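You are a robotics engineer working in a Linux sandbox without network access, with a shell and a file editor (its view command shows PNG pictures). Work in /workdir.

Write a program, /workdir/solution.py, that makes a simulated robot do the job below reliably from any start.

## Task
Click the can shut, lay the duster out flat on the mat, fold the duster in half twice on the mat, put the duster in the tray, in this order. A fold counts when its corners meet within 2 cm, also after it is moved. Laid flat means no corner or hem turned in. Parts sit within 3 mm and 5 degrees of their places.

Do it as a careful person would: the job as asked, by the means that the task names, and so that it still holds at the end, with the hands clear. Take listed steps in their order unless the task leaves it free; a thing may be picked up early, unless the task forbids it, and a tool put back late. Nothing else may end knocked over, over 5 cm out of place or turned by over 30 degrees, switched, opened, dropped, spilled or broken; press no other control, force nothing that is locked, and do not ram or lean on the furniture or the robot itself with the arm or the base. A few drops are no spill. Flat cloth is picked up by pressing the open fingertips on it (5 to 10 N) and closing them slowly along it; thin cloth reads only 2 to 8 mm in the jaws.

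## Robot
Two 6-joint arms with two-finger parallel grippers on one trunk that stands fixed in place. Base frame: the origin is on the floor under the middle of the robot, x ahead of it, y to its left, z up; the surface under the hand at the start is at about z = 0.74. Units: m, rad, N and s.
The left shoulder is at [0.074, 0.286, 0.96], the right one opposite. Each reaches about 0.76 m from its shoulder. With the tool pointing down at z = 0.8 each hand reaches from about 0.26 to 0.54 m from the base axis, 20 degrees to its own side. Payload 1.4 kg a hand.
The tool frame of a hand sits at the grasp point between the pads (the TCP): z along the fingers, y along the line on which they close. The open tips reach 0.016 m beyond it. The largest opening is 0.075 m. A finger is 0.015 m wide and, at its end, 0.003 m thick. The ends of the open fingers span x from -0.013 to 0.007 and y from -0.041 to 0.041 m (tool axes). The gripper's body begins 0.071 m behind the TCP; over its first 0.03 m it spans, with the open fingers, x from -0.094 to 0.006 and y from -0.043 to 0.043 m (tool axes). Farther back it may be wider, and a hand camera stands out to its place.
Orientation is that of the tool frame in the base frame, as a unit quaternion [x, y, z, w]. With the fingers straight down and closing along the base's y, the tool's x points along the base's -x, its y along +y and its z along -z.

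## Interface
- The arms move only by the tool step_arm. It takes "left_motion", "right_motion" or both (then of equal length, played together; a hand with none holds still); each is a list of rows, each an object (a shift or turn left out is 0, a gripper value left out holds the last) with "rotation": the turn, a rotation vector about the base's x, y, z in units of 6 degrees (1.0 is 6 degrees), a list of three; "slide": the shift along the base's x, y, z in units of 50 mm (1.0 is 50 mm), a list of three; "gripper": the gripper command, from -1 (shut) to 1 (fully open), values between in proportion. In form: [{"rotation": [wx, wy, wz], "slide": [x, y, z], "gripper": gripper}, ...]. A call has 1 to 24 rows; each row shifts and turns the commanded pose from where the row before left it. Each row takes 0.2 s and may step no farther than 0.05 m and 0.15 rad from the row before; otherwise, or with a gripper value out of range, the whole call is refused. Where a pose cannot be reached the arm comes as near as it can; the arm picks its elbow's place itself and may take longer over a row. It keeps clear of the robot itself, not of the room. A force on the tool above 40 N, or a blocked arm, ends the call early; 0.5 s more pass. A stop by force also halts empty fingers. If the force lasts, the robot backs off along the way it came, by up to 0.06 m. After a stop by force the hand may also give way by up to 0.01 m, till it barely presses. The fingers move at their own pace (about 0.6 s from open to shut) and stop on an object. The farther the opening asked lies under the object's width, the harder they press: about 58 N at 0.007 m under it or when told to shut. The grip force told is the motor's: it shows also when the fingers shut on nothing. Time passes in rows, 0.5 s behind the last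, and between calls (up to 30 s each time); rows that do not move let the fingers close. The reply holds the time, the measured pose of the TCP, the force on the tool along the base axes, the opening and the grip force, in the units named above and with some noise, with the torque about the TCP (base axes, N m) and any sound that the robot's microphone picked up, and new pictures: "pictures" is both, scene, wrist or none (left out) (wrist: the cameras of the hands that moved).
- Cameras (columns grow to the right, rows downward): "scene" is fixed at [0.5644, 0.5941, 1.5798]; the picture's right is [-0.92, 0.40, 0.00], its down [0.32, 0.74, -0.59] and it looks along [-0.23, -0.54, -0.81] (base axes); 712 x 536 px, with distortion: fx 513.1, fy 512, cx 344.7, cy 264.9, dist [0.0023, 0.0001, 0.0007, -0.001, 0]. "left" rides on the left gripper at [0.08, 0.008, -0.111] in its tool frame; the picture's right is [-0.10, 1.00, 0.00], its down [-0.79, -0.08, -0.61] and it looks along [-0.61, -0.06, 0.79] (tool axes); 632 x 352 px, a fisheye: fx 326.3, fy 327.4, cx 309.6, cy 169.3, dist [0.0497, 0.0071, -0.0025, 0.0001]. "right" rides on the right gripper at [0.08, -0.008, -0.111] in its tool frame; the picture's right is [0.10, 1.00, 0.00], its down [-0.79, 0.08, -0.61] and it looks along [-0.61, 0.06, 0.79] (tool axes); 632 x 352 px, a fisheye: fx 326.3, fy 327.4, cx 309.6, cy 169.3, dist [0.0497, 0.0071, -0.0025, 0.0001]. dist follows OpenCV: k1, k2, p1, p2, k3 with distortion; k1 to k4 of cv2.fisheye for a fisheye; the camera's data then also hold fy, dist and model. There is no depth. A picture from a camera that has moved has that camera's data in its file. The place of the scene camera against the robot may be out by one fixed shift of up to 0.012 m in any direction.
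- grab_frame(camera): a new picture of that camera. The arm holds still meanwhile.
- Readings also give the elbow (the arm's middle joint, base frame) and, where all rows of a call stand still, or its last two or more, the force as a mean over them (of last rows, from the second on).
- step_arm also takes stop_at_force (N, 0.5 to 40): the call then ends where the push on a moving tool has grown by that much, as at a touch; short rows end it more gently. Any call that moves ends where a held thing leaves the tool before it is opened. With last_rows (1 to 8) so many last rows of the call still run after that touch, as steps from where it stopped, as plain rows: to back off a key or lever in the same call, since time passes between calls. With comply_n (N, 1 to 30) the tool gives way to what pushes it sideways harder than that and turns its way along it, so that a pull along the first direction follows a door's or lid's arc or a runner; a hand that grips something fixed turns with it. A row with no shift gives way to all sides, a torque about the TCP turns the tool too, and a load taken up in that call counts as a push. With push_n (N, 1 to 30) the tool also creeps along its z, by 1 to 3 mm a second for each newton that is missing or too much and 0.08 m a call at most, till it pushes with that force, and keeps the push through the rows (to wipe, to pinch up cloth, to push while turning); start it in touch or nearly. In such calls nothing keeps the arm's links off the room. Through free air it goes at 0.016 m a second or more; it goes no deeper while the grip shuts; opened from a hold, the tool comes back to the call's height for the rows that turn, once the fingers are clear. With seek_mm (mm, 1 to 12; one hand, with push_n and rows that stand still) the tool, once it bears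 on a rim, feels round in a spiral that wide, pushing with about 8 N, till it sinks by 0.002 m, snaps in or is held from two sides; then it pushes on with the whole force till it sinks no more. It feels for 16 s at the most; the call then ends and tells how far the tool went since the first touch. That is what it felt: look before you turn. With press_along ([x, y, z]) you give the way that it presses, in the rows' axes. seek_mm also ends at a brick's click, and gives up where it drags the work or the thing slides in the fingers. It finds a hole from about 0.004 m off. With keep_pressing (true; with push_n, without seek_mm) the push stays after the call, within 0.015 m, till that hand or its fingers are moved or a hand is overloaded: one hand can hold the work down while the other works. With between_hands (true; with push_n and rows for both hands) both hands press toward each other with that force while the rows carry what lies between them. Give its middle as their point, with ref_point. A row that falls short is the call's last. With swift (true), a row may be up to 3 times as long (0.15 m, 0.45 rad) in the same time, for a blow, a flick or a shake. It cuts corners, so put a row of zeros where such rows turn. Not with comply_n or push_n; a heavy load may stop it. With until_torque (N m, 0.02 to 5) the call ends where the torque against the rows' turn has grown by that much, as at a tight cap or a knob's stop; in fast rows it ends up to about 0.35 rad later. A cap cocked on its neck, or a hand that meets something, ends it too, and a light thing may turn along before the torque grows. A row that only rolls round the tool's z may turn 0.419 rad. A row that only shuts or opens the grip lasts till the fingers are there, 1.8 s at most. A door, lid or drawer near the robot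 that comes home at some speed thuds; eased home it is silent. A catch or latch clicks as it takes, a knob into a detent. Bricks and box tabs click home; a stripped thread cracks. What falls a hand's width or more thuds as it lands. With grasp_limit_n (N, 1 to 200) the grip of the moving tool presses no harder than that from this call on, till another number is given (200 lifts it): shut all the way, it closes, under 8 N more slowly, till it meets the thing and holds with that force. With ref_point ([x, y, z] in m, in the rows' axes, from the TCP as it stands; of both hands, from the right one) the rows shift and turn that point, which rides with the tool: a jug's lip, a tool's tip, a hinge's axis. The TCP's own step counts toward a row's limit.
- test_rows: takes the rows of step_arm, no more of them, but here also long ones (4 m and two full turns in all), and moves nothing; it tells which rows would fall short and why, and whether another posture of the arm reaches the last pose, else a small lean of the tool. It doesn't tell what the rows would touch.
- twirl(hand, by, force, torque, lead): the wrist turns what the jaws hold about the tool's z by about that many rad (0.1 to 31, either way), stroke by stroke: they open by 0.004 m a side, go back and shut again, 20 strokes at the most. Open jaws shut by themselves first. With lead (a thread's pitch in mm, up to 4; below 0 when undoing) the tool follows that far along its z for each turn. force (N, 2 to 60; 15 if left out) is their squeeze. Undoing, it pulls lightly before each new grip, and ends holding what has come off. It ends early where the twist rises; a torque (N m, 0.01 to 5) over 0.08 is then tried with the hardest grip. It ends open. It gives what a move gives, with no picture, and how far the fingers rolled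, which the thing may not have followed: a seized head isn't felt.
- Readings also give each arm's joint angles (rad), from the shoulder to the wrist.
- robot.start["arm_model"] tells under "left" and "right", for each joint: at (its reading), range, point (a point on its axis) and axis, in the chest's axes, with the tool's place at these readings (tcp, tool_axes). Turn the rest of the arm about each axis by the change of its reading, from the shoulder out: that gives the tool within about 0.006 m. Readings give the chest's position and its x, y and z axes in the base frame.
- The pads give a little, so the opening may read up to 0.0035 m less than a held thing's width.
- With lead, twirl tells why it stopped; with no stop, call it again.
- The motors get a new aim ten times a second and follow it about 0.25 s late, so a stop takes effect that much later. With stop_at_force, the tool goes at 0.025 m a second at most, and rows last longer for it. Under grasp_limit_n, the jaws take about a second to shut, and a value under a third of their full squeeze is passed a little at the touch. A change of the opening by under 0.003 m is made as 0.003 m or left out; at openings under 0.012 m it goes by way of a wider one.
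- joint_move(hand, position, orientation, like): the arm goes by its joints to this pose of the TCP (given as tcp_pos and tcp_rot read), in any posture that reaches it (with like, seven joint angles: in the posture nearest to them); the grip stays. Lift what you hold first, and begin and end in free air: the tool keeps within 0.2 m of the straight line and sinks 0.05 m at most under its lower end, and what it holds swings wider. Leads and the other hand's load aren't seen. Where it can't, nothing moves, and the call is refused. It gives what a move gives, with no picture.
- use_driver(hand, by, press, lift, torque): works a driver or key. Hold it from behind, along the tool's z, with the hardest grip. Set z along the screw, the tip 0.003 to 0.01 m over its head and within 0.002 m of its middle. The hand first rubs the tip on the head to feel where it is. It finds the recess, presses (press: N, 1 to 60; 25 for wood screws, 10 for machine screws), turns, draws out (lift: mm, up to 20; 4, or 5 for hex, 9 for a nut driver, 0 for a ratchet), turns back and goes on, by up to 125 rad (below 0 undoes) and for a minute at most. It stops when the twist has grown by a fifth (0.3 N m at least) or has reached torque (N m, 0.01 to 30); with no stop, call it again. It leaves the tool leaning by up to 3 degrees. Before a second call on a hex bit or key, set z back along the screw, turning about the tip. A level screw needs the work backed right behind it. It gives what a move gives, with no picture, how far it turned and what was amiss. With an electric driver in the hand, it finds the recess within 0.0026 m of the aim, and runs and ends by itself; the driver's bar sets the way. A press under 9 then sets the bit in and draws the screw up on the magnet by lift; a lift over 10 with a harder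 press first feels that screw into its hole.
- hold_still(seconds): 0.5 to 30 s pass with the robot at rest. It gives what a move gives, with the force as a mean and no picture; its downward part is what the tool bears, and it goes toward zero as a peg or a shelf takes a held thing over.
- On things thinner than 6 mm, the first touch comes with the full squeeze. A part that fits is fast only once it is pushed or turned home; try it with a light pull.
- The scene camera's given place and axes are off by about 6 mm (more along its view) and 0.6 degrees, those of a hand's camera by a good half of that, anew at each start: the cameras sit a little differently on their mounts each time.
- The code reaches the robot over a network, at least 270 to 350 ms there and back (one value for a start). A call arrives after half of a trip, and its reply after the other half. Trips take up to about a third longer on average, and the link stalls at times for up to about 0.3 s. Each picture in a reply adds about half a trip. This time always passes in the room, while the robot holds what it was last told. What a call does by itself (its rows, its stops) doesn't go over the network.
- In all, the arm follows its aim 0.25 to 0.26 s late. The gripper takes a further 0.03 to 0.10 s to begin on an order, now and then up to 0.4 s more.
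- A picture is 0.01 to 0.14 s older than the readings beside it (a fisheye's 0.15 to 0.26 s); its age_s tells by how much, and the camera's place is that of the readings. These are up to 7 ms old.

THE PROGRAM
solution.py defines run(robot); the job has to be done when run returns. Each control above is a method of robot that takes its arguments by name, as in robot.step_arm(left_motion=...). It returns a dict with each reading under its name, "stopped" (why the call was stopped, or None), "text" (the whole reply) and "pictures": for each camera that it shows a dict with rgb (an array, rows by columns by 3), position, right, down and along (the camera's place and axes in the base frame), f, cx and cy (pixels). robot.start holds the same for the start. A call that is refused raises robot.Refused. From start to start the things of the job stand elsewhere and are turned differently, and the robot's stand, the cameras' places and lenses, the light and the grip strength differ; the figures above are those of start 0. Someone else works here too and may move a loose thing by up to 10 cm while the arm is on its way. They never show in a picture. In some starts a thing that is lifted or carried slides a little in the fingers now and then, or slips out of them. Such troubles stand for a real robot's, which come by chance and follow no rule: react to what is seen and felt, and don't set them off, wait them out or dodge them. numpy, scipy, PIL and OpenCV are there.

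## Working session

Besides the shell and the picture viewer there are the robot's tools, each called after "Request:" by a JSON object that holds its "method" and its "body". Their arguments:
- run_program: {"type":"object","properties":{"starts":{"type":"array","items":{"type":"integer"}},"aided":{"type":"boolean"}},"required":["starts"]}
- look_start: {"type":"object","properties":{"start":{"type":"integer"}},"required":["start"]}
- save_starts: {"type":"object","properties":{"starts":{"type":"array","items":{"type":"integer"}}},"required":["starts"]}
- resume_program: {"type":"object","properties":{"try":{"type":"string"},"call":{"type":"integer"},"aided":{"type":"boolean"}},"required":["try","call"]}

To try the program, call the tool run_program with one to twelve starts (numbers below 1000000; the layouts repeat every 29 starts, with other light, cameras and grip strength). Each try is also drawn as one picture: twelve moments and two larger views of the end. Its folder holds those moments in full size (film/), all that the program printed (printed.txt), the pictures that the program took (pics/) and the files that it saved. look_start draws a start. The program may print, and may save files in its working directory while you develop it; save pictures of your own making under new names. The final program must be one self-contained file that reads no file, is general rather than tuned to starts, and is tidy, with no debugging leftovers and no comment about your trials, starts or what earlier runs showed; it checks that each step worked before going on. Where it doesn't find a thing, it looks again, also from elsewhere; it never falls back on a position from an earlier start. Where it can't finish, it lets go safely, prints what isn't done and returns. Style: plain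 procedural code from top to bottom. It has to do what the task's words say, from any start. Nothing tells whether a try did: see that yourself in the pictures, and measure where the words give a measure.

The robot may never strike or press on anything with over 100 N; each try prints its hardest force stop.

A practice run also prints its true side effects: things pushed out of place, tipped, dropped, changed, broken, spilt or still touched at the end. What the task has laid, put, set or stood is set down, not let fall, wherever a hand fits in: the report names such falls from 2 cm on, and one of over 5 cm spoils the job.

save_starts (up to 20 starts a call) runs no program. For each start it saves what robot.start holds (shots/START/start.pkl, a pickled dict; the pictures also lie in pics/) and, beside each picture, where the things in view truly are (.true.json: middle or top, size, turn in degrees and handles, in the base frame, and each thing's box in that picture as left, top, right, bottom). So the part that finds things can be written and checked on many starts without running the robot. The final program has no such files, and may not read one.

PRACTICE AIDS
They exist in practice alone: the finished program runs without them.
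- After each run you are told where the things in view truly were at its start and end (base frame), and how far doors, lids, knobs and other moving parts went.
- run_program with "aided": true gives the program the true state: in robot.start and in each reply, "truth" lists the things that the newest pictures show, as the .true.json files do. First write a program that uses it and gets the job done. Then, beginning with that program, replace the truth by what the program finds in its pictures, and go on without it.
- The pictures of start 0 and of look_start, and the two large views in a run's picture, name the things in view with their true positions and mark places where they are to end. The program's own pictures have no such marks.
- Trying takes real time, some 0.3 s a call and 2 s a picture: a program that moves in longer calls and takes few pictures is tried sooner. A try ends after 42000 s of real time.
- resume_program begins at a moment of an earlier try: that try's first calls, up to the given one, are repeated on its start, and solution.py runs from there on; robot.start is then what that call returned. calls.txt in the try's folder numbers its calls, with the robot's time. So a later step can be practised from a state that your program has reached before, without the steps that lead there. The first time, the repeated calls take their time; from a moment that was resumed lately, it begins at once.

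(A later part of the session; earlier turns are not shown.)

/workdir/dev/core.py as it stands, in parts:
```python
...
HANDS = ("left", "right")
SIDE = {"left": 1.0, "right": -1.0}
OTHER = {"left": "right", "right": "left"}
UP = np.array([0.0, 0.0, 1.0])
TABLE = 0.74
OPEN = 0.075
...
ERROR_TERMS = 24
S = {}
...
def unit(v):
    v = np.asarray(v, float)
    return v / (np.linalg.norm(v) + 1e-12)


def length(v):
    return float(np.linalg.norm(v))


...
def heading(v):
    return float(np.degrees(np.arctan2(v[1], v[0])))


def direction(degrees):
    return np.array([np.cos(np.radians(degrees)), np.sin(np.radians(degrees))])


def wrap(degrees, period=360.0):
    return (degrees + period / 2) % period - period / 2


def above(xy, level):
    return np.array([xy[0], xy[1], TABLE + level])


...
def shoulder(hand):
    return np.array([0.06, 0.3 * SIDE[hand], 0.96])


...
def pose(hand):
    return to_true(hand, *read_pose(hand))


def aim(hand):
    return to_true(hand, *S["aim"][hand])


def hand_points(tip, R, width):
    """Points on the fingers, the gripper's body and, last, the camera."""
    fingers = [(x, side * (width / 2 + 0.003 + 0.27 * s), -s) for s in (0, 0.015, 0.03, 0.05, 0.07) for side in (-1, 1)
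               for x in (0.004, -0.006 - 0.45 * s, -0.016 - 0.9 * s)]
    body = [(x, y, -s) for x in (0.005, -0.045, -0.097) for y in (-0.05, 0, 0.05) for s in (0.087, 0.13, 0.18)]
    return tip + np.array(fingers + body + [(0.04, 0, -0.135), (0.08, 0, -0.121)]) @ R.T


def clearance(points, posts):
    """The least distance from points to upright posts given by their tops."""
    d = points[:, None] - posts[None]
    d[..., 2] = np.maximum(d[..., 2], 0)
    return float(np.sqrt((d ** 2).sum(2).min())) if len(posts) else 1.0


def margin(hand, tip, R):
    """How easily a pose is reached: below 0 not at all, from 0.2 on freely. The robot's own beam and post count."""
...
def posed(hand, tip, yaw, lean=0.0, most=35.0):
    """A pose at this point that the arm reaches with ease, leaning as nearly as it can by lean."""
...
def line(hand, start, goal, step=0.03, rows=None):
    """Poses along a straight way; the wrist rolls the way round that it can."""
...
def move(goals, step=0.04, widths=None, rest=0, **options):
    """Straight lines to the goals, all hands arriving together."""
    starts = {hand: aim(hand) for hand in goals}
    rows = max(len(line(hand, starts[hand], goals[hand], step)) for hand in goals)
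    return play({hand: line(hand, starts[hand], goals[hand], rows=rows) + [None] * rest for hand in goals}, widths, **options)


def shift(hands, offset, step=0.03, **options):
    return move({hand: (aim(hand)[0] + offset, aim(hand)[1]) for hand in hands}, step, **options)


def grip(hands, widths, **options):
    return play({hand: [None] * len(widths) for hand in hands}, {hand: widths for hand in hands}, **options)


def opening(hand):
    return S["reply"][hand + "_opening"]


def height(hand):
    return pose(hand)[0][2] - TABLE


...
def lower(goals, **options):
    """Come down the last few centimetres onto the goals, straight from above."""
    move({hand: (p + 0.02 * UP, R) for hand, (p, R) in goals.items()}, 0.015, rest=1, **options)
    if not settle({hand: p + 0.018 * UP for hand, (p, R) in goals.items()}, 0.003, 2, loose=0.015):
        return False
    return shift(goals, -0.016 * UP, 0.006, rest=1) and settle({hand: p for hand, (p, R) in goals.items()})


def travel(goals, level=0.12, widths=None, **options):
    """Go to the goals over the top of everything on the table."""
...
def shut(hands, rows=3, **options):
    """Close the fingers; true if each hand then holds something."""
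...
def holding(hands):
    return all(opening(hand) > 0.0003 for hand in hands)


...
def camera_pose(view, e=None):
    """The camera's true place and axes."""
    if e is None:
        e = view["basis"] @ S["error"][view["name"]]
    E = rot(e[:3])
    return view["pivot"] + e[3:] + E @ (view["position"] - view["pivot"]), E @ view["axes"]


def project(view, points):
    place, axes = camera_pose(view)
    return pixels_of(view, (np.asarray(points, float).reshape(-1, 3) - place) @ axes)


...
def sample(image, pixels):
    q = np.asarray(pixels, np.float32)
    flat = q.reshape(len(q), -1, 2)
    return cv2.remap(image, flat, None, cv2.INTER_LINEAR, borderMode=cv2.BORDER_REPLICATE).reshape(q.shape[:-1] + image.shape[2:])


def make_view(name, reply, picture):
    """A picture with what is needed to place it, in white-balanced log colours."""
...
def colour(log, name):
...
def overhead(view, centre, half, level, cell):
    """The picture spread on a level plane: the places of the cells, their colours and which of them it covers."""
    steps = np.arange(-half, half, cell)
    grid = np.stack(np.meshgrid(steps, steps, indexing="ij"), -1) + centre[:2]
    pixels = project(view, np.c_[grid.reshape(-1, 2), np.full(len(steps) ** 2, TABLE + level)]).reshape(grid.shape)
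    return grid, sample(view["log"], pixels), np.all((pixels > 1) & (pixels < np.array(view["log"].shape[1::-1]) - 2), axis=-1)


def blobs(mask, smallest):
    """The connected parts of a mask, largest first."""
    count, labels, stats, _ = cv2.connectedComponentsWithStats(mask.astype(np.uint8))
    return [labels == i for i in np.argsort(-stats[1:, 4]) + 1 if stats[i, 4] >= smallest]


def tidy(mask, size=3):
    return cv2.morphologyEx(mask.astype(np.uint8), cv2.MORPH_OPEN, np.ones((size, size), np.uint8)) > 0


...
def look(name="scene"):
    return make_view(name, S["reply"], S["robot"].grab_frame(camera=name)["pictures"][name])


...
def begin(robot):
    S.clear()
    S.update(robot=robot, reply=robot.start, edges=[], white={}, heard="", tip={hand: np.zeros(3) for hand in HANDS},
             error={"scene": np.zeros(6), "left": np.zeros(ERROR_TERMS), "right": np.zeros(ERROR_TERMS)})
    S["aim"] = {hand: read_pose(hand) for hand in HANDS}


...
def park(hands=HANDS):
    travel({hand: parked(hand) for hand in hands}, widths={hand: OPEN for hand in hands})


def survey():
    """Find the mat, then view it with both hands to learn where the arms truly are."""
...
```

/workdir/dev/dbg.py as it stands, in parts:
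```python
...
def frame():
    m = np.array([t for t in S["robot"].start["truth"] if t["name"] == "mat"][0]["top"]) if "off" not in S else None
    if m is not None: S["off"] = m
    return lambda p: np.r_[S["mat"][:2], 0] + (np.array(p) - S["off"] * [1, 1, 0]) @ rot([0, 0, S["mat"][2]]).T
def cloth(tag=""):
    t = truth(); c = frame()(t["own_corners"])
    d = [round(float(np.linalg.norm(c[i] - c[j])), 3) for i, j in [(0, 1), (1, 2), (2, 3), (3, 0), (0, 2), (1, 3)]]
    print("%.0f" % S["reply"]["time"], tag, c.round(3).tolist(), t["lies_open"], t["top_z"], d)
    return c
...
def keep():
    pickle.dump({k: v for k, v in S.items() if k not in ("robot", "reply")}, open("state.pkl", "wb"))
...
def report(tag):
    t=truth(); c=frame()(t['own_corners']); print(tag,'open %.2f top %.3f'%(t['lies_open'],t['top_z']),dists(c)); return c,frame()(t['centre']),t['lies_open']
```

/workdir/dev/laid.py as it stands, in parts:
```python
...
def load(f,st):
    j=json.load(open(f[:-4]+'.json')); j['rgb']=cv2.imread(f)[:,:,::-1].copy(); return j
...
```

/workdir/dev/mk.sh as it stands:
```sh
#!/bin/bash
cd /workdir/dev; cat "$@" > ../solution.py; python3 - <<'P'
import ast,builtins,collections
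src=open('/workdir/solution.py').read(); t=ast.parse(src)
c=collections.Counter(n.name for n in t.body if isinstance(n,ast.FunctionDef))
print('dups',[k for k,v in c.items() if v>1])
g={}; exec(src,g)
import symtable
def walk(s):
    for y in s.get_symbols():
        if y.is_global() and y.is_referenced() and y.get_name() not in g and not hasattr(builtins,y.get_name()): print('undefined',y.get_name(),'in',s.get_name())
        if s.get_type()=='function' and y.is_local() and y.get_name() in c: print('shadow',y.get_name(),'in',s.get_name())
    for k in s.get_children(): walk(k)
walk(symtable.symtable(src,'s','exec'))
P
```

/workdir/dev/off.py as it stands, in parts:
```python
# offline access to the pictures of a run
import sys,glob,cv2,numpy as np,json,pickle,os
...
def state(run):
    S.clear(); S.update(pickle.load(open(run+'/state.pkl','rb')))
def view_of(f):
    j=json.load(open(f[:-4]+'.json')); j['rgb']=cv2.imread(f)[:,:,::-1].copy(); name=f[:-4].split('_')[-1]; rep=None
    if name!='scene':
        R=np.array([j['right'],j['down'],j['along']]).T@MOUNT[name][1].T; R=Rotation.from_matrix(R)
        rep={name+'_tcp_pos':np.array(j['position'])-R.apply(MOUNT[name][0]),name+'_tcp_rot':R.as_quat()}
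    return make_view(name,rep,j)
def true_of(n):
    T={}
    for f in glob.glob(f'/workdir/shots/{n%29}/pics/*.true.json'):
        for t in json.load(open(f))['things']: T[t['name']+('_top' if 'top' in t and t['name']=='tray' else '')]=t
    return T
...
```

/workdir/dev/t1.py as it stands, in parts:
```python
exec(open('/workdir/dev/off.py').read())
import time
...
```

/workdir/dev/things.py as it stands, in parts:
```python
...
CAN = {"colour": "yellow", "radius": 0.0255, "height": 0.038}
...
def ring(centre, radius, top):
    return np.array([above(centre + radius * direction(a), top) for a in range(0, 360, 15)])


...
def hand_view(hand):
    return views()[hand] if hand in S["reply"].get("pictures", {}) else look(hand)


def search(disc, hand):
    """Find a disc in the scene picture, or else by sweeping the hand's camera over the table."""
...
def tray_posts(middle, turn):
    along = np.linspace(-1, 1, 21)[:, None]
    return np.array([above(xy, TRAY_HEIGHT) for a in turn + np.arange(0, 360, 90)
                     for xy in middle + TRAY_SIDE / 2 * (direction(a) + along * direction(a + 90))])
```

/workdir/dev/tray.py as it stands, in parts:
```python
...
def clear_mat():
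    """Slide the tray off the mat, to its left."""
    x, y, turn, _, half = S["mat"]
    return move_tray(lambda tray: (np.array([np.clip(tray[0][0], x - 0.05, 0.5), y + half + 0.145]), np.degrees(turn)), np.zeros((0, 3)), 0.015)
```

View /workdir/tmp/a.png

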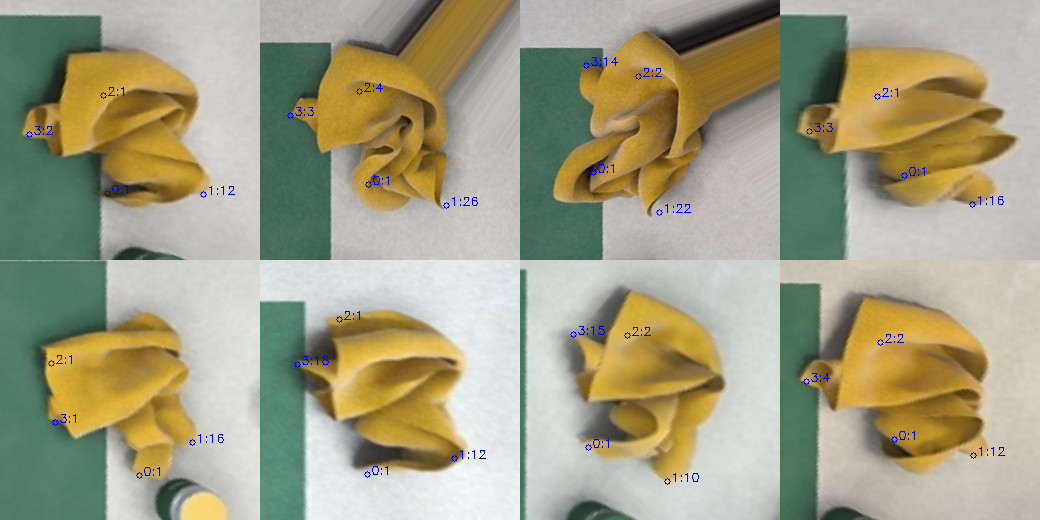

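```bash
cd /workdir/dev; python3 - <<'E'
exec(open('/workdir/dev/off.py').read())
ims=[]
for n in range(29):
    st=pickle.load(open(f'../shots/{n}/start.pkl','rb')); T=true_of(n)
    S.clear(); S.update(edges=[], white={}, tip={hand: np.zeros(3) for hand in HANDS}, error={"scene": np.zeros(6), "left": np.zeros(ERROR_TERMS), "right": np.zeros(ERROR_TERMS)})
    c=np.array(T['duster']['centre'][:2]); best=None
    for h in HANDS:
        v=make_view(h,st,st['pictures'][h]); size=200; half=0.14
        g=np.linspace(half,-half,size); X,Y=np.meshgrid(c[0]+g,c[1]+g,indexing='ij')
        px=project(v,np.c_[X.ravel(),Y.ravel(),np.full(X.size,TABLE+0.015)]).reshape(size,size,2)
        m=colour(sample(v['log'],px),'yellow'); d=length(camera_pose(v)[0][:2]-c)
        if best is None or d<best[0]: best=d,sample(v['rgb'],px)[:,:,::-1].copy()
    im=best[1]
    for k,p in enumerate(T['duster']['own_corners']):
        q=(0.14-(np.array(p[:2])-c))/0.28*size; cv2.circle(im,(int(q[1]),int(q[0])),2,(255,0,0)); cv2.putText(im,'%d:%d'%(k,(p[2]-.74)*1000),(int(q[1])+4,int(q[0])),0,.35,(255,0,0))
    cv2.putText(im,str(n),(2,12),0,.45,(0,0,255)); ims.append(im)
ims.append(0*ims[0])
cv2.imwrite('../tmp/a.png',np.vstack([np.hstack(ims[i:i+6]) for i in range(0,30,6)]))
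E
```

```text
(no output)
```

View /workdir/tmp/a.png

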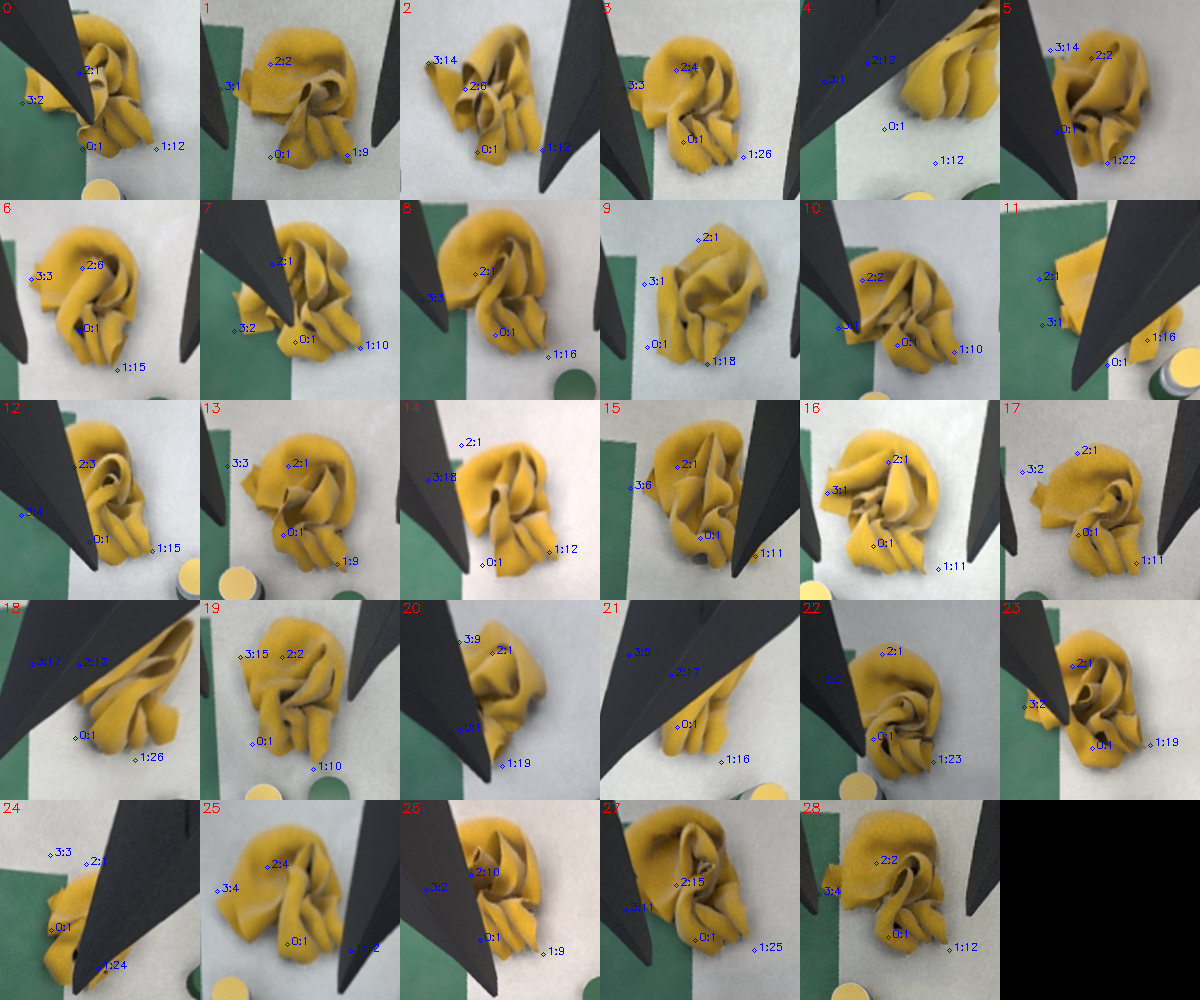

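```bash
cd /workdir/dev; cat > see.py <<'E'


# ---------------------------------------------------------------- seeing the duster

HEM = 0.29
STEP = 0.002


def duster_border(view, centre, half, level=0.003):
    """The duster's outline, anticlockwise in even steps, and which of its points are not hidden."""
    cell = 0.0015 if half > 0.2 else 0.001
    grid, log, seen = overhead(view, centre, half, level, cell)
    parts = blobs(tidy(colour(log, "yellow") & seen), 0.001 / cell ** 2)
    if not parts:
        return np.zeros((0, 2)), np.zeros(0, bool)
    hidden = ~seen | tidy((np.ptp(log, axis=2) < 0.22) & (log.max(2) < 4.4), 5)
    hidden[[0, -1]] = hidden[:, [0, -1]] = True
    hidden = cv2.dilate(hidden.astype(np.uint8), np.ones((9, 9), np.uint8)) > 0
    columns, rows = max(cv2.findContours(parts[0].astype(np.uint8), cv2.RETR_EXTERNAL, cv2.CHAIN_APPROX_NONE)[0], key=len)[:, 0].T
    points = sum(np.roll(grid[rows, columns], k, axis=0) for k in (-1, 0, 1)) / 3
    run = np.r_[0, np.cumsum(np.linalg.norm(np.diff(points, axis=0), axis=1))]
    picks = np.searchsorted(run, np.arange(0, run[-1], STEP))
    if cv2.contourArea(points.astype(np.float32), True) < 0:
        picks = picks[::-1]
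    return points[picks], ~hidden[rows, columns][picks]


def hem_from(border, sure, start, way):
    """The straight stretch of outline that leaves a point: a point on it, its direction and its length."""
    found = border[start], unit(border[(start + 10 * way) % len(border)] - border[start]), 0.0
    for reach in (0.025, 0.04, 0.06, 0.08, 0.12, 0.16, 0.2, 0.25):
        picks = (start + way * np.arange(4, int(reach / STEP))) % len(border)
        middle = border[picks].mean(0)
        along, across = np.linalg.svd(border[picks] - middle, full_matrices=False)[2]
        if not sure[picks].all() or np.abs((border[picks] - middle) @ across).max() > 0.002 + 0.025 * reach:
            break
        found = (middle, along * np.sign(along @ found[1]), reach) if reach < 0.1 else found[:2] + (reach,)
    return found


def corners_of(border, sure):
    """The outline's tips. Ways and hems are the directions and straight lengths to the right and left, seen from outside."""
    ahead, behind = np.roll(border, -10, axis=0) - border, np.roll(border, 10, axis=0) - border
    angles = np.degrees(np.arctan2(behind[:, 1], behind[:, 0]) - np.arctan2(ahead[:, 1], ahead[:, 0])) % 360
    sharpest = np.min([np.roll(angles, k) for k in range(-7, 8)], axis=0) if len(border) else angles
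    corners = []
    for i in np.nonzero((angles == sharpest) & (angles < 140) & sure)[0]:
        (a, right, hem_a), (b, left, hem_b) = hem_from(border, sure, i, 1), hem_from(border, sure, i, -1)
        angle, tip = (heading(left) - heading(right)) % 360, border[i]
        if 60 < angle < 120 and min(hem_a, hem_b) > 0:
            tip = a + right * np.linalg.solve(np.c_[right, -left], b - a)[0]
        blunt = np.linalg.norm(border - tip, axis=1).min()
        corners.append({"tip": tip, "point": border[i], "angle": angle, "inward": heading(right) + angle / 2, "ways": (right, left),
                        "hems": (hem_a, hem_b), "blunt": blunt, "clean": abs(angle - 90) < 15 and min(hem_a, hem_b) > 0.03 and blunt < 0.008})
    return corners


def corners_in(view, centre, half, level=0.003):
    return corners_of(*duster_border(view, centre, half, level))
E
cat > cloth.py <<'E'


# ---------------------------------------------------------------- handling the duster

PRESS = {"push_n": 7, "press_along": [0, 0, -1]}


def obstacles(hand):
    """Posts on the can, the tray and the other hand."""
    other = OTHER[hand]
    return np.vstack([ring(S["can"], 0.03, 0.045), tray_posts(*S["tray"]), hand_points(*pose(other), opening(other))])


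def facing(hand, xy, yaw, lean=0, width=0.04, flips=(0, 180)):
    """The cheapest way to stand on a point with the fingers facing about along yaw or against it: its cost, turn and flip."""
    p, posts, best = above(xy, 0.0), obstacles(hand), (np.inf, None, 0)
    for flip in flips:
        for off in (0, 15, -15, 30, -30, 45, -45):
            cost = abs(off) / 30 + flip / 180
            if cost < best[0]:
                R = posed(hand, p, yaw + flip + off, lean)[1]
                cost += (4 * (1 + R[2, 2]) + 30 * max(0, 0.2 - margin(hand, p, R))
                         + 200 * max(0, 0.015 - clearance(hand_points(p, R, width), posts)))
                best = min(best, (cost, R, flip), key=lambda choice: choice[0])
    return best


def hover(hand, xy, R, distance, width=0.04):
    """Look at a point from this far back along the fingers."""
    travel({hand: (above(xy, 0.0) - distance * R[:, 2] + 0.15 * distance * R[:, 0], R)}, 0.1, {hand: width}, pictures="wrist")
    return hand_view(hand)


def pinch(hand, xy, R, width=0.04):
    """Press the open fingertips on flat cloth, close them slowly and lift a little."""
    if not lower({hand: (above(xy, 0.008), R)}, widths={hand: width}):
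        return False
    grip([hand], [width] * 5, **PRESS)
    shut([hand], 6, **PRESS)
    z = height(hand)
    move({hand: (above(aim(hand)[0], 0.02), R)}, 0.012, rest=1)
    print(" pinch %s yaw %.0f lean %.0f z %.1f o %.1f" % (hand, heading(R[:, 1]) - 90, np.degrees(np.arcsin(-R[2, 0])), z * 1000, opening(hand) * 1000))
    return holding([hand])


def take_corner(hand, corner, flips=(0, 180)):
    """Pinch a corner that lies flat, after a close look at it."""
    for bite in (0.012, 0.017, 0.022):
        cost, R, S["flip"][hand] = facing(hand, corner["tip"], corner["inward"], flips=flips)
        near = [c for c in corners_in(hover(hand, corner["tip"], R, 0.07), corner["tip"], 0.1)
                if length(c["tip"] - corner["tip"]) < 0.035 and abs(wrap(c["inward"] - corner["inward"])) < 45]
        if not near or cost > 6:
            return False
        corner = min(near, key=lambda c: length(c["tip"] - corner["tip"]))
        if pinch(hand, corner["point"] + bite * direction(corner["inward"]), R):
            return True
    return False


def take_tip(hand, middle, tip):
    """Creep up on a tip that stands out of the heap till the fingers catch its very end."""
    outward = unit(tip - middle)
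    for distance in (0.14, 0.06):
        R = facing(hand, tip, heading(-outward), 20, flips=(0,))[1]
        border, sure = duster_border(hover(hand, tip, R, distance), tip, 0.12, 0.012)
        near = border[sure & (np.linalg.norm(border - tip, axis=1) < 0.3 * distance)]
        if not len(near):
            return False
        tip = near[np.argmax(near @ outward)]
    ahead = unit(-R[:2, 0])
    lower({hand: (above(tip - 0.014 * ahead, 0.004), R)})
    for k in range(9):
        if shut([hand]):
            print(" crept", k, opening(hand))
            return True
        grip([hand], [0.04])
        move({hand: (aim(hand)[0] + above(tip + (0.005 * k - 0.009) * ahead, 0.004) - pose(hand)[0], R)}, rest=1)
    return False


def trail(hand, twist):
    """Let the duster hang from one hand, then draw it onto the mat so that its lowest corner trails flat; gives that corner."""
    side, other = SIDE[hand], OTHER[hand]
    start = np.array([S["mat"][0] / 2 + 0.19, np.clip(S["mat"][1] - 0.13 * side, -0.05, 0.28)])
    way, yaw = direction(100 * side), -side * (70 + twist)
    move({hand: posed(hand, above(aim(hand)[0], max(0.2, height(hand))), heading(aim(hand)[1][:, 1]) - 90, 20, 70)}, 0.03)
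    move({hand: posed(hand, above((start + aim(hand)[0][:2]) / 2, 0.42), yaw, 30, 70)}, 0.03)
    move({hand: posed(hand, above(start, 0.43), yaw, 30, 70)}, 0.03, rest=4)
    report("hang")
    for along, level in ((0.0, 0.39), (0.1, 0.32), (0.31, 0.13)):
        move({hand: posed(hand, above(start + along * way, level), yaw, 20, 70)}, 0.025)
    if not holding([hand]):
        return None
    spot, held = start + 0.05 * way, pose(hand)[0][:2]
    tips = corners_in(hover(other, spot, posed(other, above(spot, 0.1), 75 * side)[1], 0.14, OPEN), spot, 0.19)
    return max(tips, key=lambda c: length(c["tip"] - held), default=None)


def hold_apart(x, y, span, level, yaw=40, step=0.025, **options):
    """Both hands side by side across the table, turned toward each other."""
    return move({hand: posed(hand, above((x, y + span / 2 * SIDE[hand]), level), (S["flip"][hand] / 2 - yaw) * SIDE[hand], 100 * level, 70)
                 for hand in HANDS}, step, **options)


def near_edge():
    return max(S["mat"][0] - S["mat"][3] + 0.02, 0.245)


def find_neighbour(hand):
    """With a corner in one hand, bring the next corner out onto the mat and take it with the other hand."""
    other, k = OTHER[hand], HANDS.index(hand)
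    for twist in (0, 30, -30, 0):
        tail = trail(hand, twist)
        print(" tail", tail and (tail["tip"], round(tail["angle"]), tail["hems"], round(length(tail["tip"] - pose(hand)[0][:2]), 3)))
        if tail is None or tail["clean"] and tail["hems"][k] > 0.05:
            break
        park([other])
    else:
        return False
    if tail is None:
        return False
    spot = tail["tip"] + 0.06 * tail["ways"][k]
    yaw = heading(pose(hand)[0][:2] - spot)
    R = facing(other, spot, yaw, flips=(0,))[1]
    travel({other: (above(spot, 0.04), R)}, 0.06, {other: 0.04})
    if not any(pinch(other, spot + bite * tail["ways"][1 - k], R) for bite in (0.01, 0.016)):
        return False
    S["flip"] = {"left": 0, "right": 0}
    x, y = near_edge(), S["mat"][1]
    hold_apart(x + 0.06, y, 0.26, 0.2, 60)
    hold_apart(x, y, 0.3, 0.27, 60, rest=2)
    report("hang2")
    for along, level in ((0.0, 0.24), (0.1, 0.17), (0.27, 0.05)):
        hold_apart(x + along, y, 0.3, level, 50)
    if not holding(HANDS):
        return False
    grip([other], [0.02, 0.04, 0.04])
    spot, held = np.array([x + 0.07, y]), pose(hand)[0][:2]
    tips = [c for c in corners_in(hover(other, spot, posed(other, above(spot, 0.1), 30 * SIDE[hand])[1], 0.16, OPEN), spot, 0.19)
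            if c["clean"] and 0.2 < length(c["tip"] - held) < 0.31]
    print(" next", [(c["tip"], c["hems"], round(length(c["tip"] - held), 3)) for c in tips]); report("wedge")
    return bool(tips) and take_corner(other, min(tips, key=lambda c: c["tip"][0]), (0,))


def lay_out():
    """Let the duster hang from two corners, then draw it flat onto the mat toward the robot."""
    x, y = near_edge(), S["mat"][1]
    middle = (aim("left")[0] + aim("right")[0]) / 2
    hold_apart(middle[0], middle[1], 0.22, 0.15)
    hold_apart(x + 0.15, y, 0.25, 0.34)
    hold_apart(x + 0.3, y, 0.26, 0.34, rest=3)
    report("hang3")
    for along, level in ((0.35, 0.29), (0.25, 0.21), (0.12, 0.1), (0.012, 0.012)):
        hold_apart(x + along, y, 0.26, level)
    return holding(HANDS)


def let_go(hands=HANDS):
    grip(hands, [0.01, 0.02, 0.03, 0.04, 0.04])
    shift(hands, 0.06 * UP, 0.02)
    park()
E
cat > e18.py <<'E'
def setup(robot):
    begin(robot); survey(); frame(); park(); S['flip']={'left':0,'right':0}
    S['can']=search(CAN,'right'); clear_mat(); keep()
def heap():
    v=look(); border,sure=duster_border(v,S['mat'][:2]+[0.05,-0.2],0.35,0.02)
    middle=border.mean(0); R=posed('right',above(middle,0.1),heading(middle-shoulder('right')[:2]),10)[1]
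    border,sure=duster_border(hover('right',middle,R,0.2,OPEN),middle,0.19,0.015)
    middle=(border.min(0)+border.max(0))/2
    tip=border[np.argmax(border@direction(-135))]
    c=corners(); print('tip',tip-c[1,:2],c[1,2])
    return middle,tip
def run(robot):
    setup(robot)
    if take_tip('right',*heap()) and find_neighbour('right'): lay_out()
    let_go(); report('end'); keep()
E
./mk.sh core.py things.py can.py tray.py see.py cloth.py dbg.py e18.py
```

```text
dups []
shadow run in duster_border
shadow corners in corners_of
```

Request:
{"method": "run_program", "body": {"starts": [0,3,5,8,14,19], "aided": true}}

```text
start 0: the program ran to its end; ended at 64 s after 29 calls; force stops 0; side effects: none; picture: runs/025_start0/film.png
truly, at the start (base frame, m): wax can middle [0.321, -0.156, 0.759], turned -100.0 degrees; wax can lid middle [0.328, -0.326, 0.746], turned 99.0 degrees; duster middle [0.478, -0.141, 0.76], its own corners [[0.409, -0.117, 0.741], [0.409, -0.22, 0.752], [0.515, -0.112, 0.741], [0.473, -0.033, 0.742]], 24% lying open; mat top [0.41, 0.055, 0.74], turned -90.0 degrees; tray top [0.426, 0.296, 0.744], turned -91.0 degrees; crayon middle [0.321, -0.411, 0.748], turned -20.0 degrees; tray middle [0.426, 0.296, 0.755], turned -91.0 degrees
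truly, at the end (base frame, m): wax can middle [0.321, -0.156, 0.759], turned -100.0 degrees; wax can lid middle [0.328, -0.326, 0.746], turned 99.0 degrees; duster middle [0.478, -0.141, 0.76], its own corners [[0.409, -0.117, 0.741], [0.409, -0.22, 0.752], [0.515, -0.112, 0.741], [0.473, -0.033, 0.742]], 24% lying open; mat top [0.41, 0.055, 0.74], turned -90.0 degrees; tray top [0.427, 0.376, 0.744], turned -90.0 degrees; crayon middle [0.321, -0.411, 0.748], turned -20.0 degrees; tray middle [0.427, 0.376, 0.755], turned -90.0 degrees; blue shorts middle [0.425, -0.675, 0.766], its own corners (two of the hem, then the upper outer ends) [[0.453, -0.598, 0.741], [0.461, -0.775, 0.741], [0.42, -0.664, 0.761], [0.45, -0.655, 0.768]], the middle of its top edge [0.465, -0.604, 0.765], 21% lying open
tip [0.033 0.013] 0.752
end open 0.24 top 0.808 [10, 15, 9, 11, 11, 20]

start 3: the program ran to its end; ended at 186 s after 90 calls; force stops 0; side effects: none; picture: runs/025_start3/film.png
truly, at the start (base frame, m): wax can middle [0.362, -0.187, 0.759], turned 17.0 degrees; wax can lid middle [0.356, -0.28, 0.746], turned -136.0 degrees; duster middle [0.559, -0.236, 0.758], its own corners [[0.5, -0.213, 0.741], [0.478, -0.297, 0.766], [0.6, -0.203, 0.744], [0.575, -0.129, 0.743]], 25% lying open; mat top [0.46, 0.005, 0.74], turned -90.0 degrees; tray top [0.404, 0.27, 0.744], turned -84.0 degrees; crayon middle [0.371, -0.461, 0.748], turned -20.0 degrees; tray middle [0.404, 0.27, 0.755], turned -84.0 degrees
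truly, at the end (base frame, m): wax can middle [0.362, -0.187, 0.759], turned 17.0 degrees; wax can lid middle [0.356, -0.28, 0.746], turned -136.0 degrees; duster middle [0.438, -0.013, 0.742], its own corners [[0.305, 0.143, 0.746], [0.282, -0.15, 0.741], [0.558, -0.173, 0.741], [0.591, 0.124, 0.741]], 94% lying open; mat top [0.46, 0.005, 0.74], turned -90.0 degrees; tray top [0.414, 0.32, 0.744], turned -90.0 degrees; crayon middle [0.371, -0.461, 0.748], turned -20.0 degrees; tray middle [0.414, 0.32, 0.755], turned -90.0 degrees; blue shorts middle [0.475, -0.725, 0.766], its own corners (two of the hem, then the upper outer ends) [[0.503, -0.648, 0.741], [0.511, -0.825, 0.741], [0.47, -0.714, 0.761], [0.5, -0.705, 0.768]], the middle of its top edge [0.515, -0.654, 0.765], 21% lying open
tip [0.013 0.005] 0.766
 crept 0 0.001
hang open 0.18 top 1.211 [26, 24, 15, 13, 2, 38]
 tail (array([0.307, 0.055]), 108, (0.08, 0.04), 0.229)
hang open 0.15 top 1.207 [26, 23, 15, 11, 6, 37]
 tail (array([0.397, 0.103]), 88, (0.08, 0.08), 0.323)
 pinch left yaw -107 lean -0 z -0.1 o 1.2
hang2 open 0.18 top 1.048 [28, 25, 12, 15, 6, 32]
 next [(array([0.398, 0.025]), (0.2, 0.16), 0.255)]
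wedge open 0.50 top 0.822 [26, 23, 11, 16, 8, 31]
 pinch left yaw -6 lean -0 z -1.1 o 2.0
hang3 open 0.09 top 1.116 [29, 24, 29, 23, 36, 39]
end open 0.94 top 0.757 [29, 28, 30, 29, 40, 41]

start 5: the program ran to its end; ended at 96 s after 44 calls; force stops 0; side effects: none; picture: runs/025_start5/film.png
truly, at the start (base frame, m): wax can middle [0.385, -0.018, 0.759], turned 49.0 degrees; wax can lid middle [0.328, -0.136, 0.746], turned 102.0 degrees; duster middle [0.566, -0.032, 0.761], its own corners [[0.52, 0.029, 0.741], [0.477, -0.042, 0.762], [0.624, -0.02, 0.742], [0.635, 0.037, 0.754]], 22% lying open; mat top [0.46, 0.205, 0.74], turned -90.0 degrees; tray top [0.529, 0.399, 0.744], turned -69.0 degrees; crayon middle [0.371, -0.261, 0.748], turned -20.0 degrees; tray middle [0.529, 0.399, 0.755], turned -69.0 degrees
truly, at the end (base frame, m): wax can middle [0.385, -0.018, 0.759], turned 49.0 degrees; wax can lid middle [0.328, -0.136, 0.746], turned 102.0 degrees; duster middle [0.381, 0.089, 0.757], its own corners [[0.364, 0.035, 0.741], [0.356, -0.085, 0.742], [0.386, 0.059, 0.742], [0.451, 0.256, 0.745]], 41% lying open; mat top [0.46, 0.205, 0.74], turned -90.0 degrees; tray top [0.504, 0.523, 0.744], turned -90.0 degrees; blue shorts middle [0.475, -0.525, 0.766], its own corners (two of the hem, then the upper outer ends) [[0.503, -0.448, 0.741], [0.511, -0.625, 0.741], [0.47, -0.514, 0.761], [0.5, -0.505, 0.768]], the middle of its top edge [0.515, -0.454, 0.765], 21% lying open; crayon middle [0.371, -0.261, 0.748], turned -20.0 degrees; tray middle [0.504, 0.523, 0.755], turned -90.0 degrees; dish middle [0.324, -0.855, 0.751], turned -90.0 degrees
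tip [ 0.013 -0.012] 0.762
 crept 0 0.0046
hang open 0.17 top 1.197 [28, 27, 14, 14, 3, 40]
 tail None
end open 0.41 top 0.799 [12, 15, 21, 24, 3, 35]

start 8: the program ran to its end; ended at 163 s after 82 calls; force stops 0; side effects: none; picture: runs/025_start8/film.png
truly, at the start (base frame, m): wax can middle [0.249, -0.092, 0.759], turned 94.0 degrees; wax can lid middle [0.342, -0.175, 0.746], turned -155.0 degrees; duster middle [0.476, -0.07, 0.758], its own corners [[0.427, -0.064, 0.741], [0.396, -0.138, 0.756], [0.512, -0.035, 0.741], [0.474, 0.038, 0.743]], 24% lying open; mat top [0.41, 0.155, 0.74], turned -90.0 degrees; tray top [0.421, 0.405, 0.744], turned -70.0 degrees; crayon middle [0.321, -0.311, 0.748], turned -20.0 degrees; tray middle [0.421, 0.405, 0.755], turned -70.0 degrees
truly, at the end (base frame, m): wax can middle [0.249, -0.092, 0.759], turned 94.0 degrees; wax can lid middle [0.342, -0.175, 0.746], turned -155.0 degrees; duster middle [0.397, 0.121, 0.742], its own corners [[0.241, 0.257, 0.741], [0.268, -0.035, 0.749], [0.533, -0.022, 0.743], [0.537, 0.274, 0.742]], 96% lying open; mat top [0.41, 0.155, 0.74], turned -90.0 degrees; tray top [0.421, 0.476, 0.744], turned -89.0 degrees; crayon middle [0.321, -0.311, 0.748], turned -20.0 degrees; blue shorts middle [0.425, -0.575, 0.766], its own corners (two of the hem, then the upper outer ends) [[0.453, -0.498, 0.741], [0.461, -0.675, 0.741], [0.42, -0.564, 0.761], [0.45, -0.555, 0.768]], the middle of its top edge [0.465, -0.504, 0.765], 21% lying open; tray middle [0.421, 0.476, 0.755], turned -89.0 degrees
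tip [0.054 0.015] 0.756
 crept 2 0.0013
hang open 0.17 top 1.201 [27, 25, 15, 13, 3, 38]
 tail (array([0.42 , 0.256]), 86, (0.08, 0.08), 0.363)
 pinch left yaw -110 lean -0 z -0.7 o 1.8
hang2 open 0.21 top 1.029 [29, 27, 24, 29, 6, 41]
 next [(array([0.321, 0.111]), (0.2, 0.25), 0.265)]
wedge open 0.63 top 0.815 [27, 23, 22, 30, 10, 40]
 pinch left yaw 6 lean -0 z 0.2 o 2.0
hang3 open 0.10 top 1.115 [28, 25, 29, 22, 36, 38]
end open 0.96 top 0.756 [29, 27, 30, 30, 40, 41]

start 14: the program ran to its end; ended at 119 s after 54 calls; force stops 0; side effects: none; picture: runs/025_start14/film.png
truly, at the start (base frame, m): wax can middle [0.288, -0.114, 0.759], turned -30.0 degrees; wax can lid middle [0.381, -0.11, 0.746], turned -24.0 degrees; duster middle [0.557, -0.148, 0.761], its own corners [[0.466, -0.124, 0.741], [0.483, -0.217, 0.752], [0.633, -0.094, 0.741], [0.585, -0.048, 0.758]], 22% lying open; mat top [0.46, 0.105, 0.74], turned -90.0 degrees; tray top [0.396, 0.301, 0.744], turned -91.0 degrees; crayon middle [0.371, -0.361, 0.748], turned -20.0 degrees; tray middle [0.396, 0.301, 0.755], turned -91.0 degrees
truly, at the end (base frame, m): wax can middle [0.288, -0.114, 0.759], turned -30.0 degrees; wax can lid middle [0.381, -0.11, 0.746], turned -24.0 degrees; duster middle [0.354, -0.082, 0.755], its own corners [[0.378, -0.044, 0.741], [0.336, -0.234, 0.758], [0.401, -0.075, 0.741], [0.328, 0.064, 0.741]], 33% lying open; mat top [0.46, 0.105, 0.74], turned -90.0 degrees; tray top [0.408, 0.423, 0.744], turned -89.0 degrees; tray middle [0.408, 0.423, 0.755], turned -89.0 degrees; crayon middle [0.371, -0.361, 0.748], turned -20.0 degrees; blue shorts middle [0.475, -0.625, 0.766], its own corners (two of the hem, then the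 upper outer ends) [[0.503, -0.548, 0.741], [0.511, -0.725, 0.741], [0.47, -0.614, 0.761], [0.5, -0.605, 0.768]], the middle of its top edge [0.515, -0.554, 0.765], 21% lying open
tip [0.015 0.009] 0.752
 crept 1 0.0008
hang open 0.16 top 1.221 [27, 23, 19, 12, 8, 37]
 tail (array([0.331, 0.201]), 107, (0.16, 0.04), 0.321)
hang open 0.17 top 1.199 [27, 24, 17, 14, 6, 38]
 tail None
end open 0.33 top 0.790 [20, 17, 16, 12, 4, 30]

start 19: the program ran to its end; ended at 140 s after 66 calls; force stops 0; side effects: none; picture: runs/025_start19/film.png
truly, at the start (base frame, m): wax can middle [0.321, -0.241, 0.759], turned -106.0 degrees; wax can lid middle [0.329, -0.331, 0.746], turned -148.0 degrees; duster middle [0.474, -0.296, 0.761], its own corners [[0.412, -0.23, 0.741], [0.376, -0.315, 0.75], [0.533, -0.272, 0.742], [0.533, -0.213, 0.755]], 24% lying open; mat top [0.41, 0.005, 0.74], turned -90.0 degrees; tray top [0.494, 0.267, 0.744], turned -84.0 degrees; crayon middle [0.321, -0.461, 0.748], turned -20.0 degrees; tray middle [0.494, 0.267, 0.755], turned -84.0 degrees
truly, at the end (base frame, m): wax can middle [0.321, -0.241, 0.759], turned -106.0 degrees; wax can lid middle [0.327, -0.331, 0.746], turned -148.0 degrees; duster middle [0.405, -0.041, 0.754], its own corners [[0.363, -0.032, 0.741], [0.334, -0.191, 0.742], [0.352, -0.077, 0.741], [0.473, 0.079, 0.743]], 46% lying open; mat top [0.41, 0.005, 0.74], turned -90.0 degrees; tray top [0.5, 0.322, 0.744], turned -90.0 degrees; crayon middle [0.321, -0.461, 0.748], turned -20.0 degrees; tray middle [0.5, 0.322, 0.755], turned -90.0 degrees; blue shorts middle [0.425, -0.725, 0.766], its own corners (two of the hem, then the upper outer ends) [[0.453, -0.648, 0.741],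 [0.461, -0.825, 0.741], [0.42, -0.714, 0.761], [0.45, -0.705, 0.768]], the middle of its top edge [0.465, -0.654, 0.765], 21% lying open
tip [ 0.037 -0.017] 0.75
 crept 2 0.0008
hang open 0.17 top 1.196 [27, 25, 14, 13, 2, 38]
 tail (array([0.445, 0.098]), 106, (0.06, 0.06), 0.285)
hang open 0.15 top 1.206 [27, 24, 15, 11, 5, 38]
 tail (array([ 0.404, -0.038]), 85, (0.08, 0.04), 0.157)
hang open 0.16 top 1.196 [26, 25, 14, 13, 3, 38]
 tail None
end open 0.46 top 0.788 [16, 12, 20, 16, 5, 30]
```

```bash
cd /workdir/dev; cat >> off.py <<'E'
exec(open('/workdir/dev/see.py').read())
def top(v,c,half,level=0.003,size=260,mark=True,tag=''):
    g=np.linspace(half,-half,size); X,Y=np.meshgrid(c[0]+g,c[1]+g,indexing='ij')
    px=project(v,np.c_[X.ravel(),Y.ravel(),np.full(X.size,TABLE+level)]).reshape(size,size,2)
    im=sample(v['rgb'],px)[:,:,::-1].copy()
    im[(px[...,0]<0)|(px[...,1]<0)|(px[...,0]>v['rgb'].shape[1])|(px[...,1]>v['rgb'].shape[0])]=0
    P=lambda p: tuple(int(x) for x in ((half-(np.array(p[:2])-c))/2/half*size)[::-1])
    if mark:
        for k in corners_in(v,np.array(c),half,level):
            col=(255,0,0) if k['clean'] else (0,0,255)
            for w,l in zip(k['ways'],k['hems']): cv2.line(im,P(k['tip']),P(k['tip']+w*max(l,0.005)),col,1)
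    cv2.putText(im,tag,(3,12),0,.42,(255,255,255),2); cv2.putText(im,tag,(3,12),0,.42,(0,0,200),1)
    return im
def tile(ims,cols):
    ims=list(ims)
    while len(ims)%cols: ims.append(0*ims[0])
    cv2.imwrite('/workdir/tmp/a.png',np.vstack([np.hstack(ims[i:i+cols]) for i in range(0,len(ims),cols)]))
def pics(r,name,first=0,last=9999): return [f for f in sorted(glob.glob(r+f'/pics/*{name}.png')) if first<=int(os.path.basename(f).split('_')[0])<=last]
def tagof(f): return f.split('/')[-3][9:]+':'+os.path.basename(f)[:5]
E
python3 - <<'E'
exec(open('/workdir/dev/off.py').read())
ims=[]
for n in (3,8):
    r=f'../runs/025_start{n}'; state(r); f=pics(r,'scene')[-1]; ims.append(top(view_of(f),S['mat'][:2],0.22,size=300,tag=tagof(f)))
for n in (3,5,14,19):
    r=f'../runs/025_start{n}'; state(r)
    for f in pics(r,'left',12)[:3 if n!=3 else 2]: ims.append(top(view_of(f),np.array([.4,min(S['mat'][1]+.13,.28)-.1]),0.2,size=300,tag=tagof(f)))
r='../runs/025_start0'; state(r)
for f in pics(r,'right',12): ims.append(top(view_of(f),np.array([.46,-.16]),0.15,0.012,size=300,tag=tagof(f)))
tile(ims,4)
E
```

```text
(no output)
```

View /workdir/tmp/a.png

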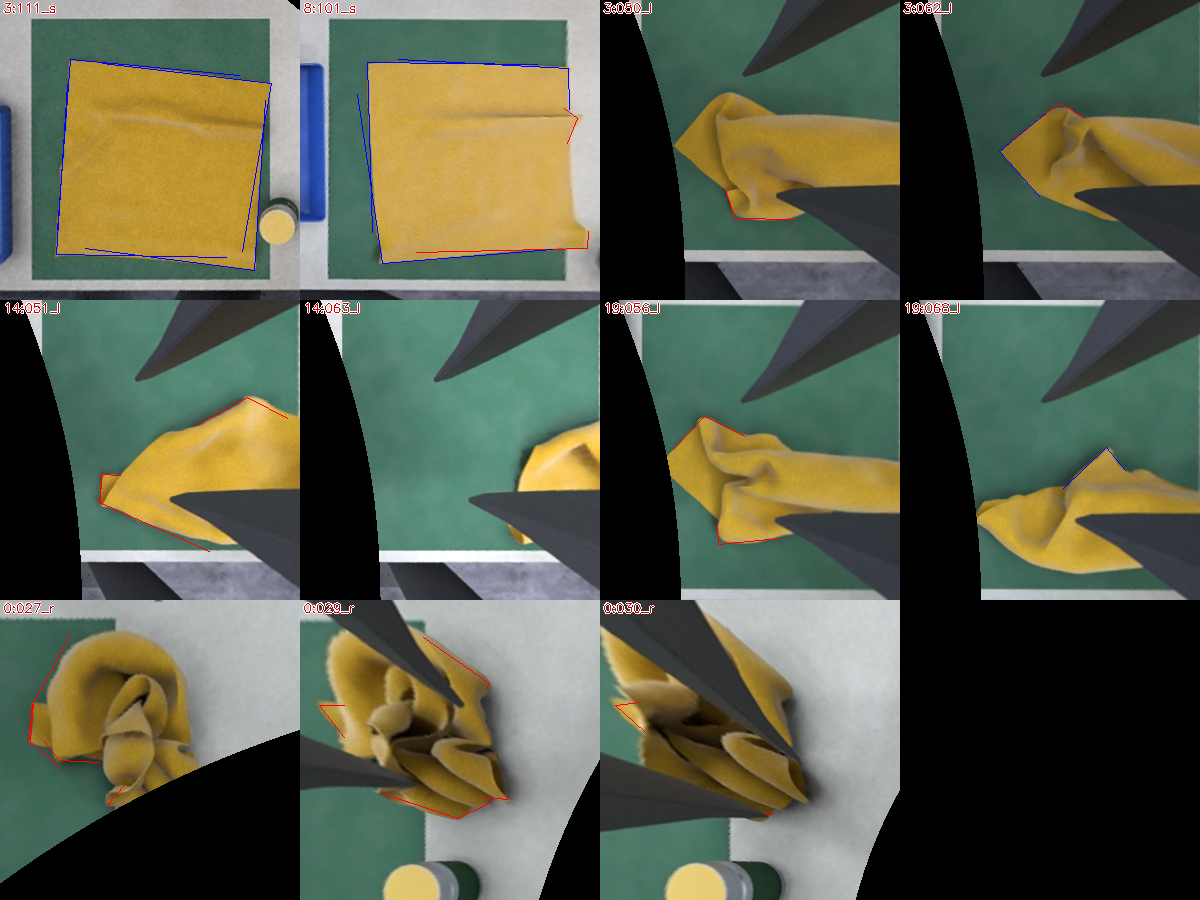

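```bash
cd /workdir/dev; python3 - <<'E'
exec(open('/workdir/dev/off.py').read())
ims=[]
for n in (14,5):
    fs=sorted(glob.glob(f'../runs/025_start{n}/film/*.png'))[7:11]
    for f in fs:
        i=cv2.resize(cv2.imread(f),(400,300)); cv2.putText(i,f[-10:],(3,14),0,.5,(0,0,255)); ims.append(i)
tile(ims,4)
E
tail -22 ../runs/025_start14/calls.txt | tr '\n' ';'; tail -12 ../runs/025_start5/calls.txt | tr '\n' ';'
```

```text
33 67.5 s step_arm;34 69.8 s step_arm;35 72.9 s step_arm;36 75.2 s step_arm;37 75.6 s grab_frame;38 77.0 s step_arm;39 78.9 s step_arm;40 82.2 s step_arm;41 86.4 s step_arm;42 90.9 s step_arm;43 92.4 s step_arm;44 95.1 s step_arm;45 96.7 s step_arm;46 97.0 s grab_frame;47 98.5 s step_arm;48 100.4 s step_arm;49 103.7 s step_arm;50 107.9 s step_arm;51 111.2 s step_arm;52 112.7 s step_arm;53 118.2 s step_arm;54 118.5 s grab_frame;33 72.7 s step_arm;34 75.1 s step_arm;35 78.2 s step_arm;36 80.0 s step_arm;37 80.3 s grab_frame;38 81.8 s step_arm;39 83.6 s step_arm;40 86.9 s step_arm;41 89.7 s step_arm;42 91.4 s step_arm;43 95.8 s step_arm;44 96.1 s grab_frame;
```

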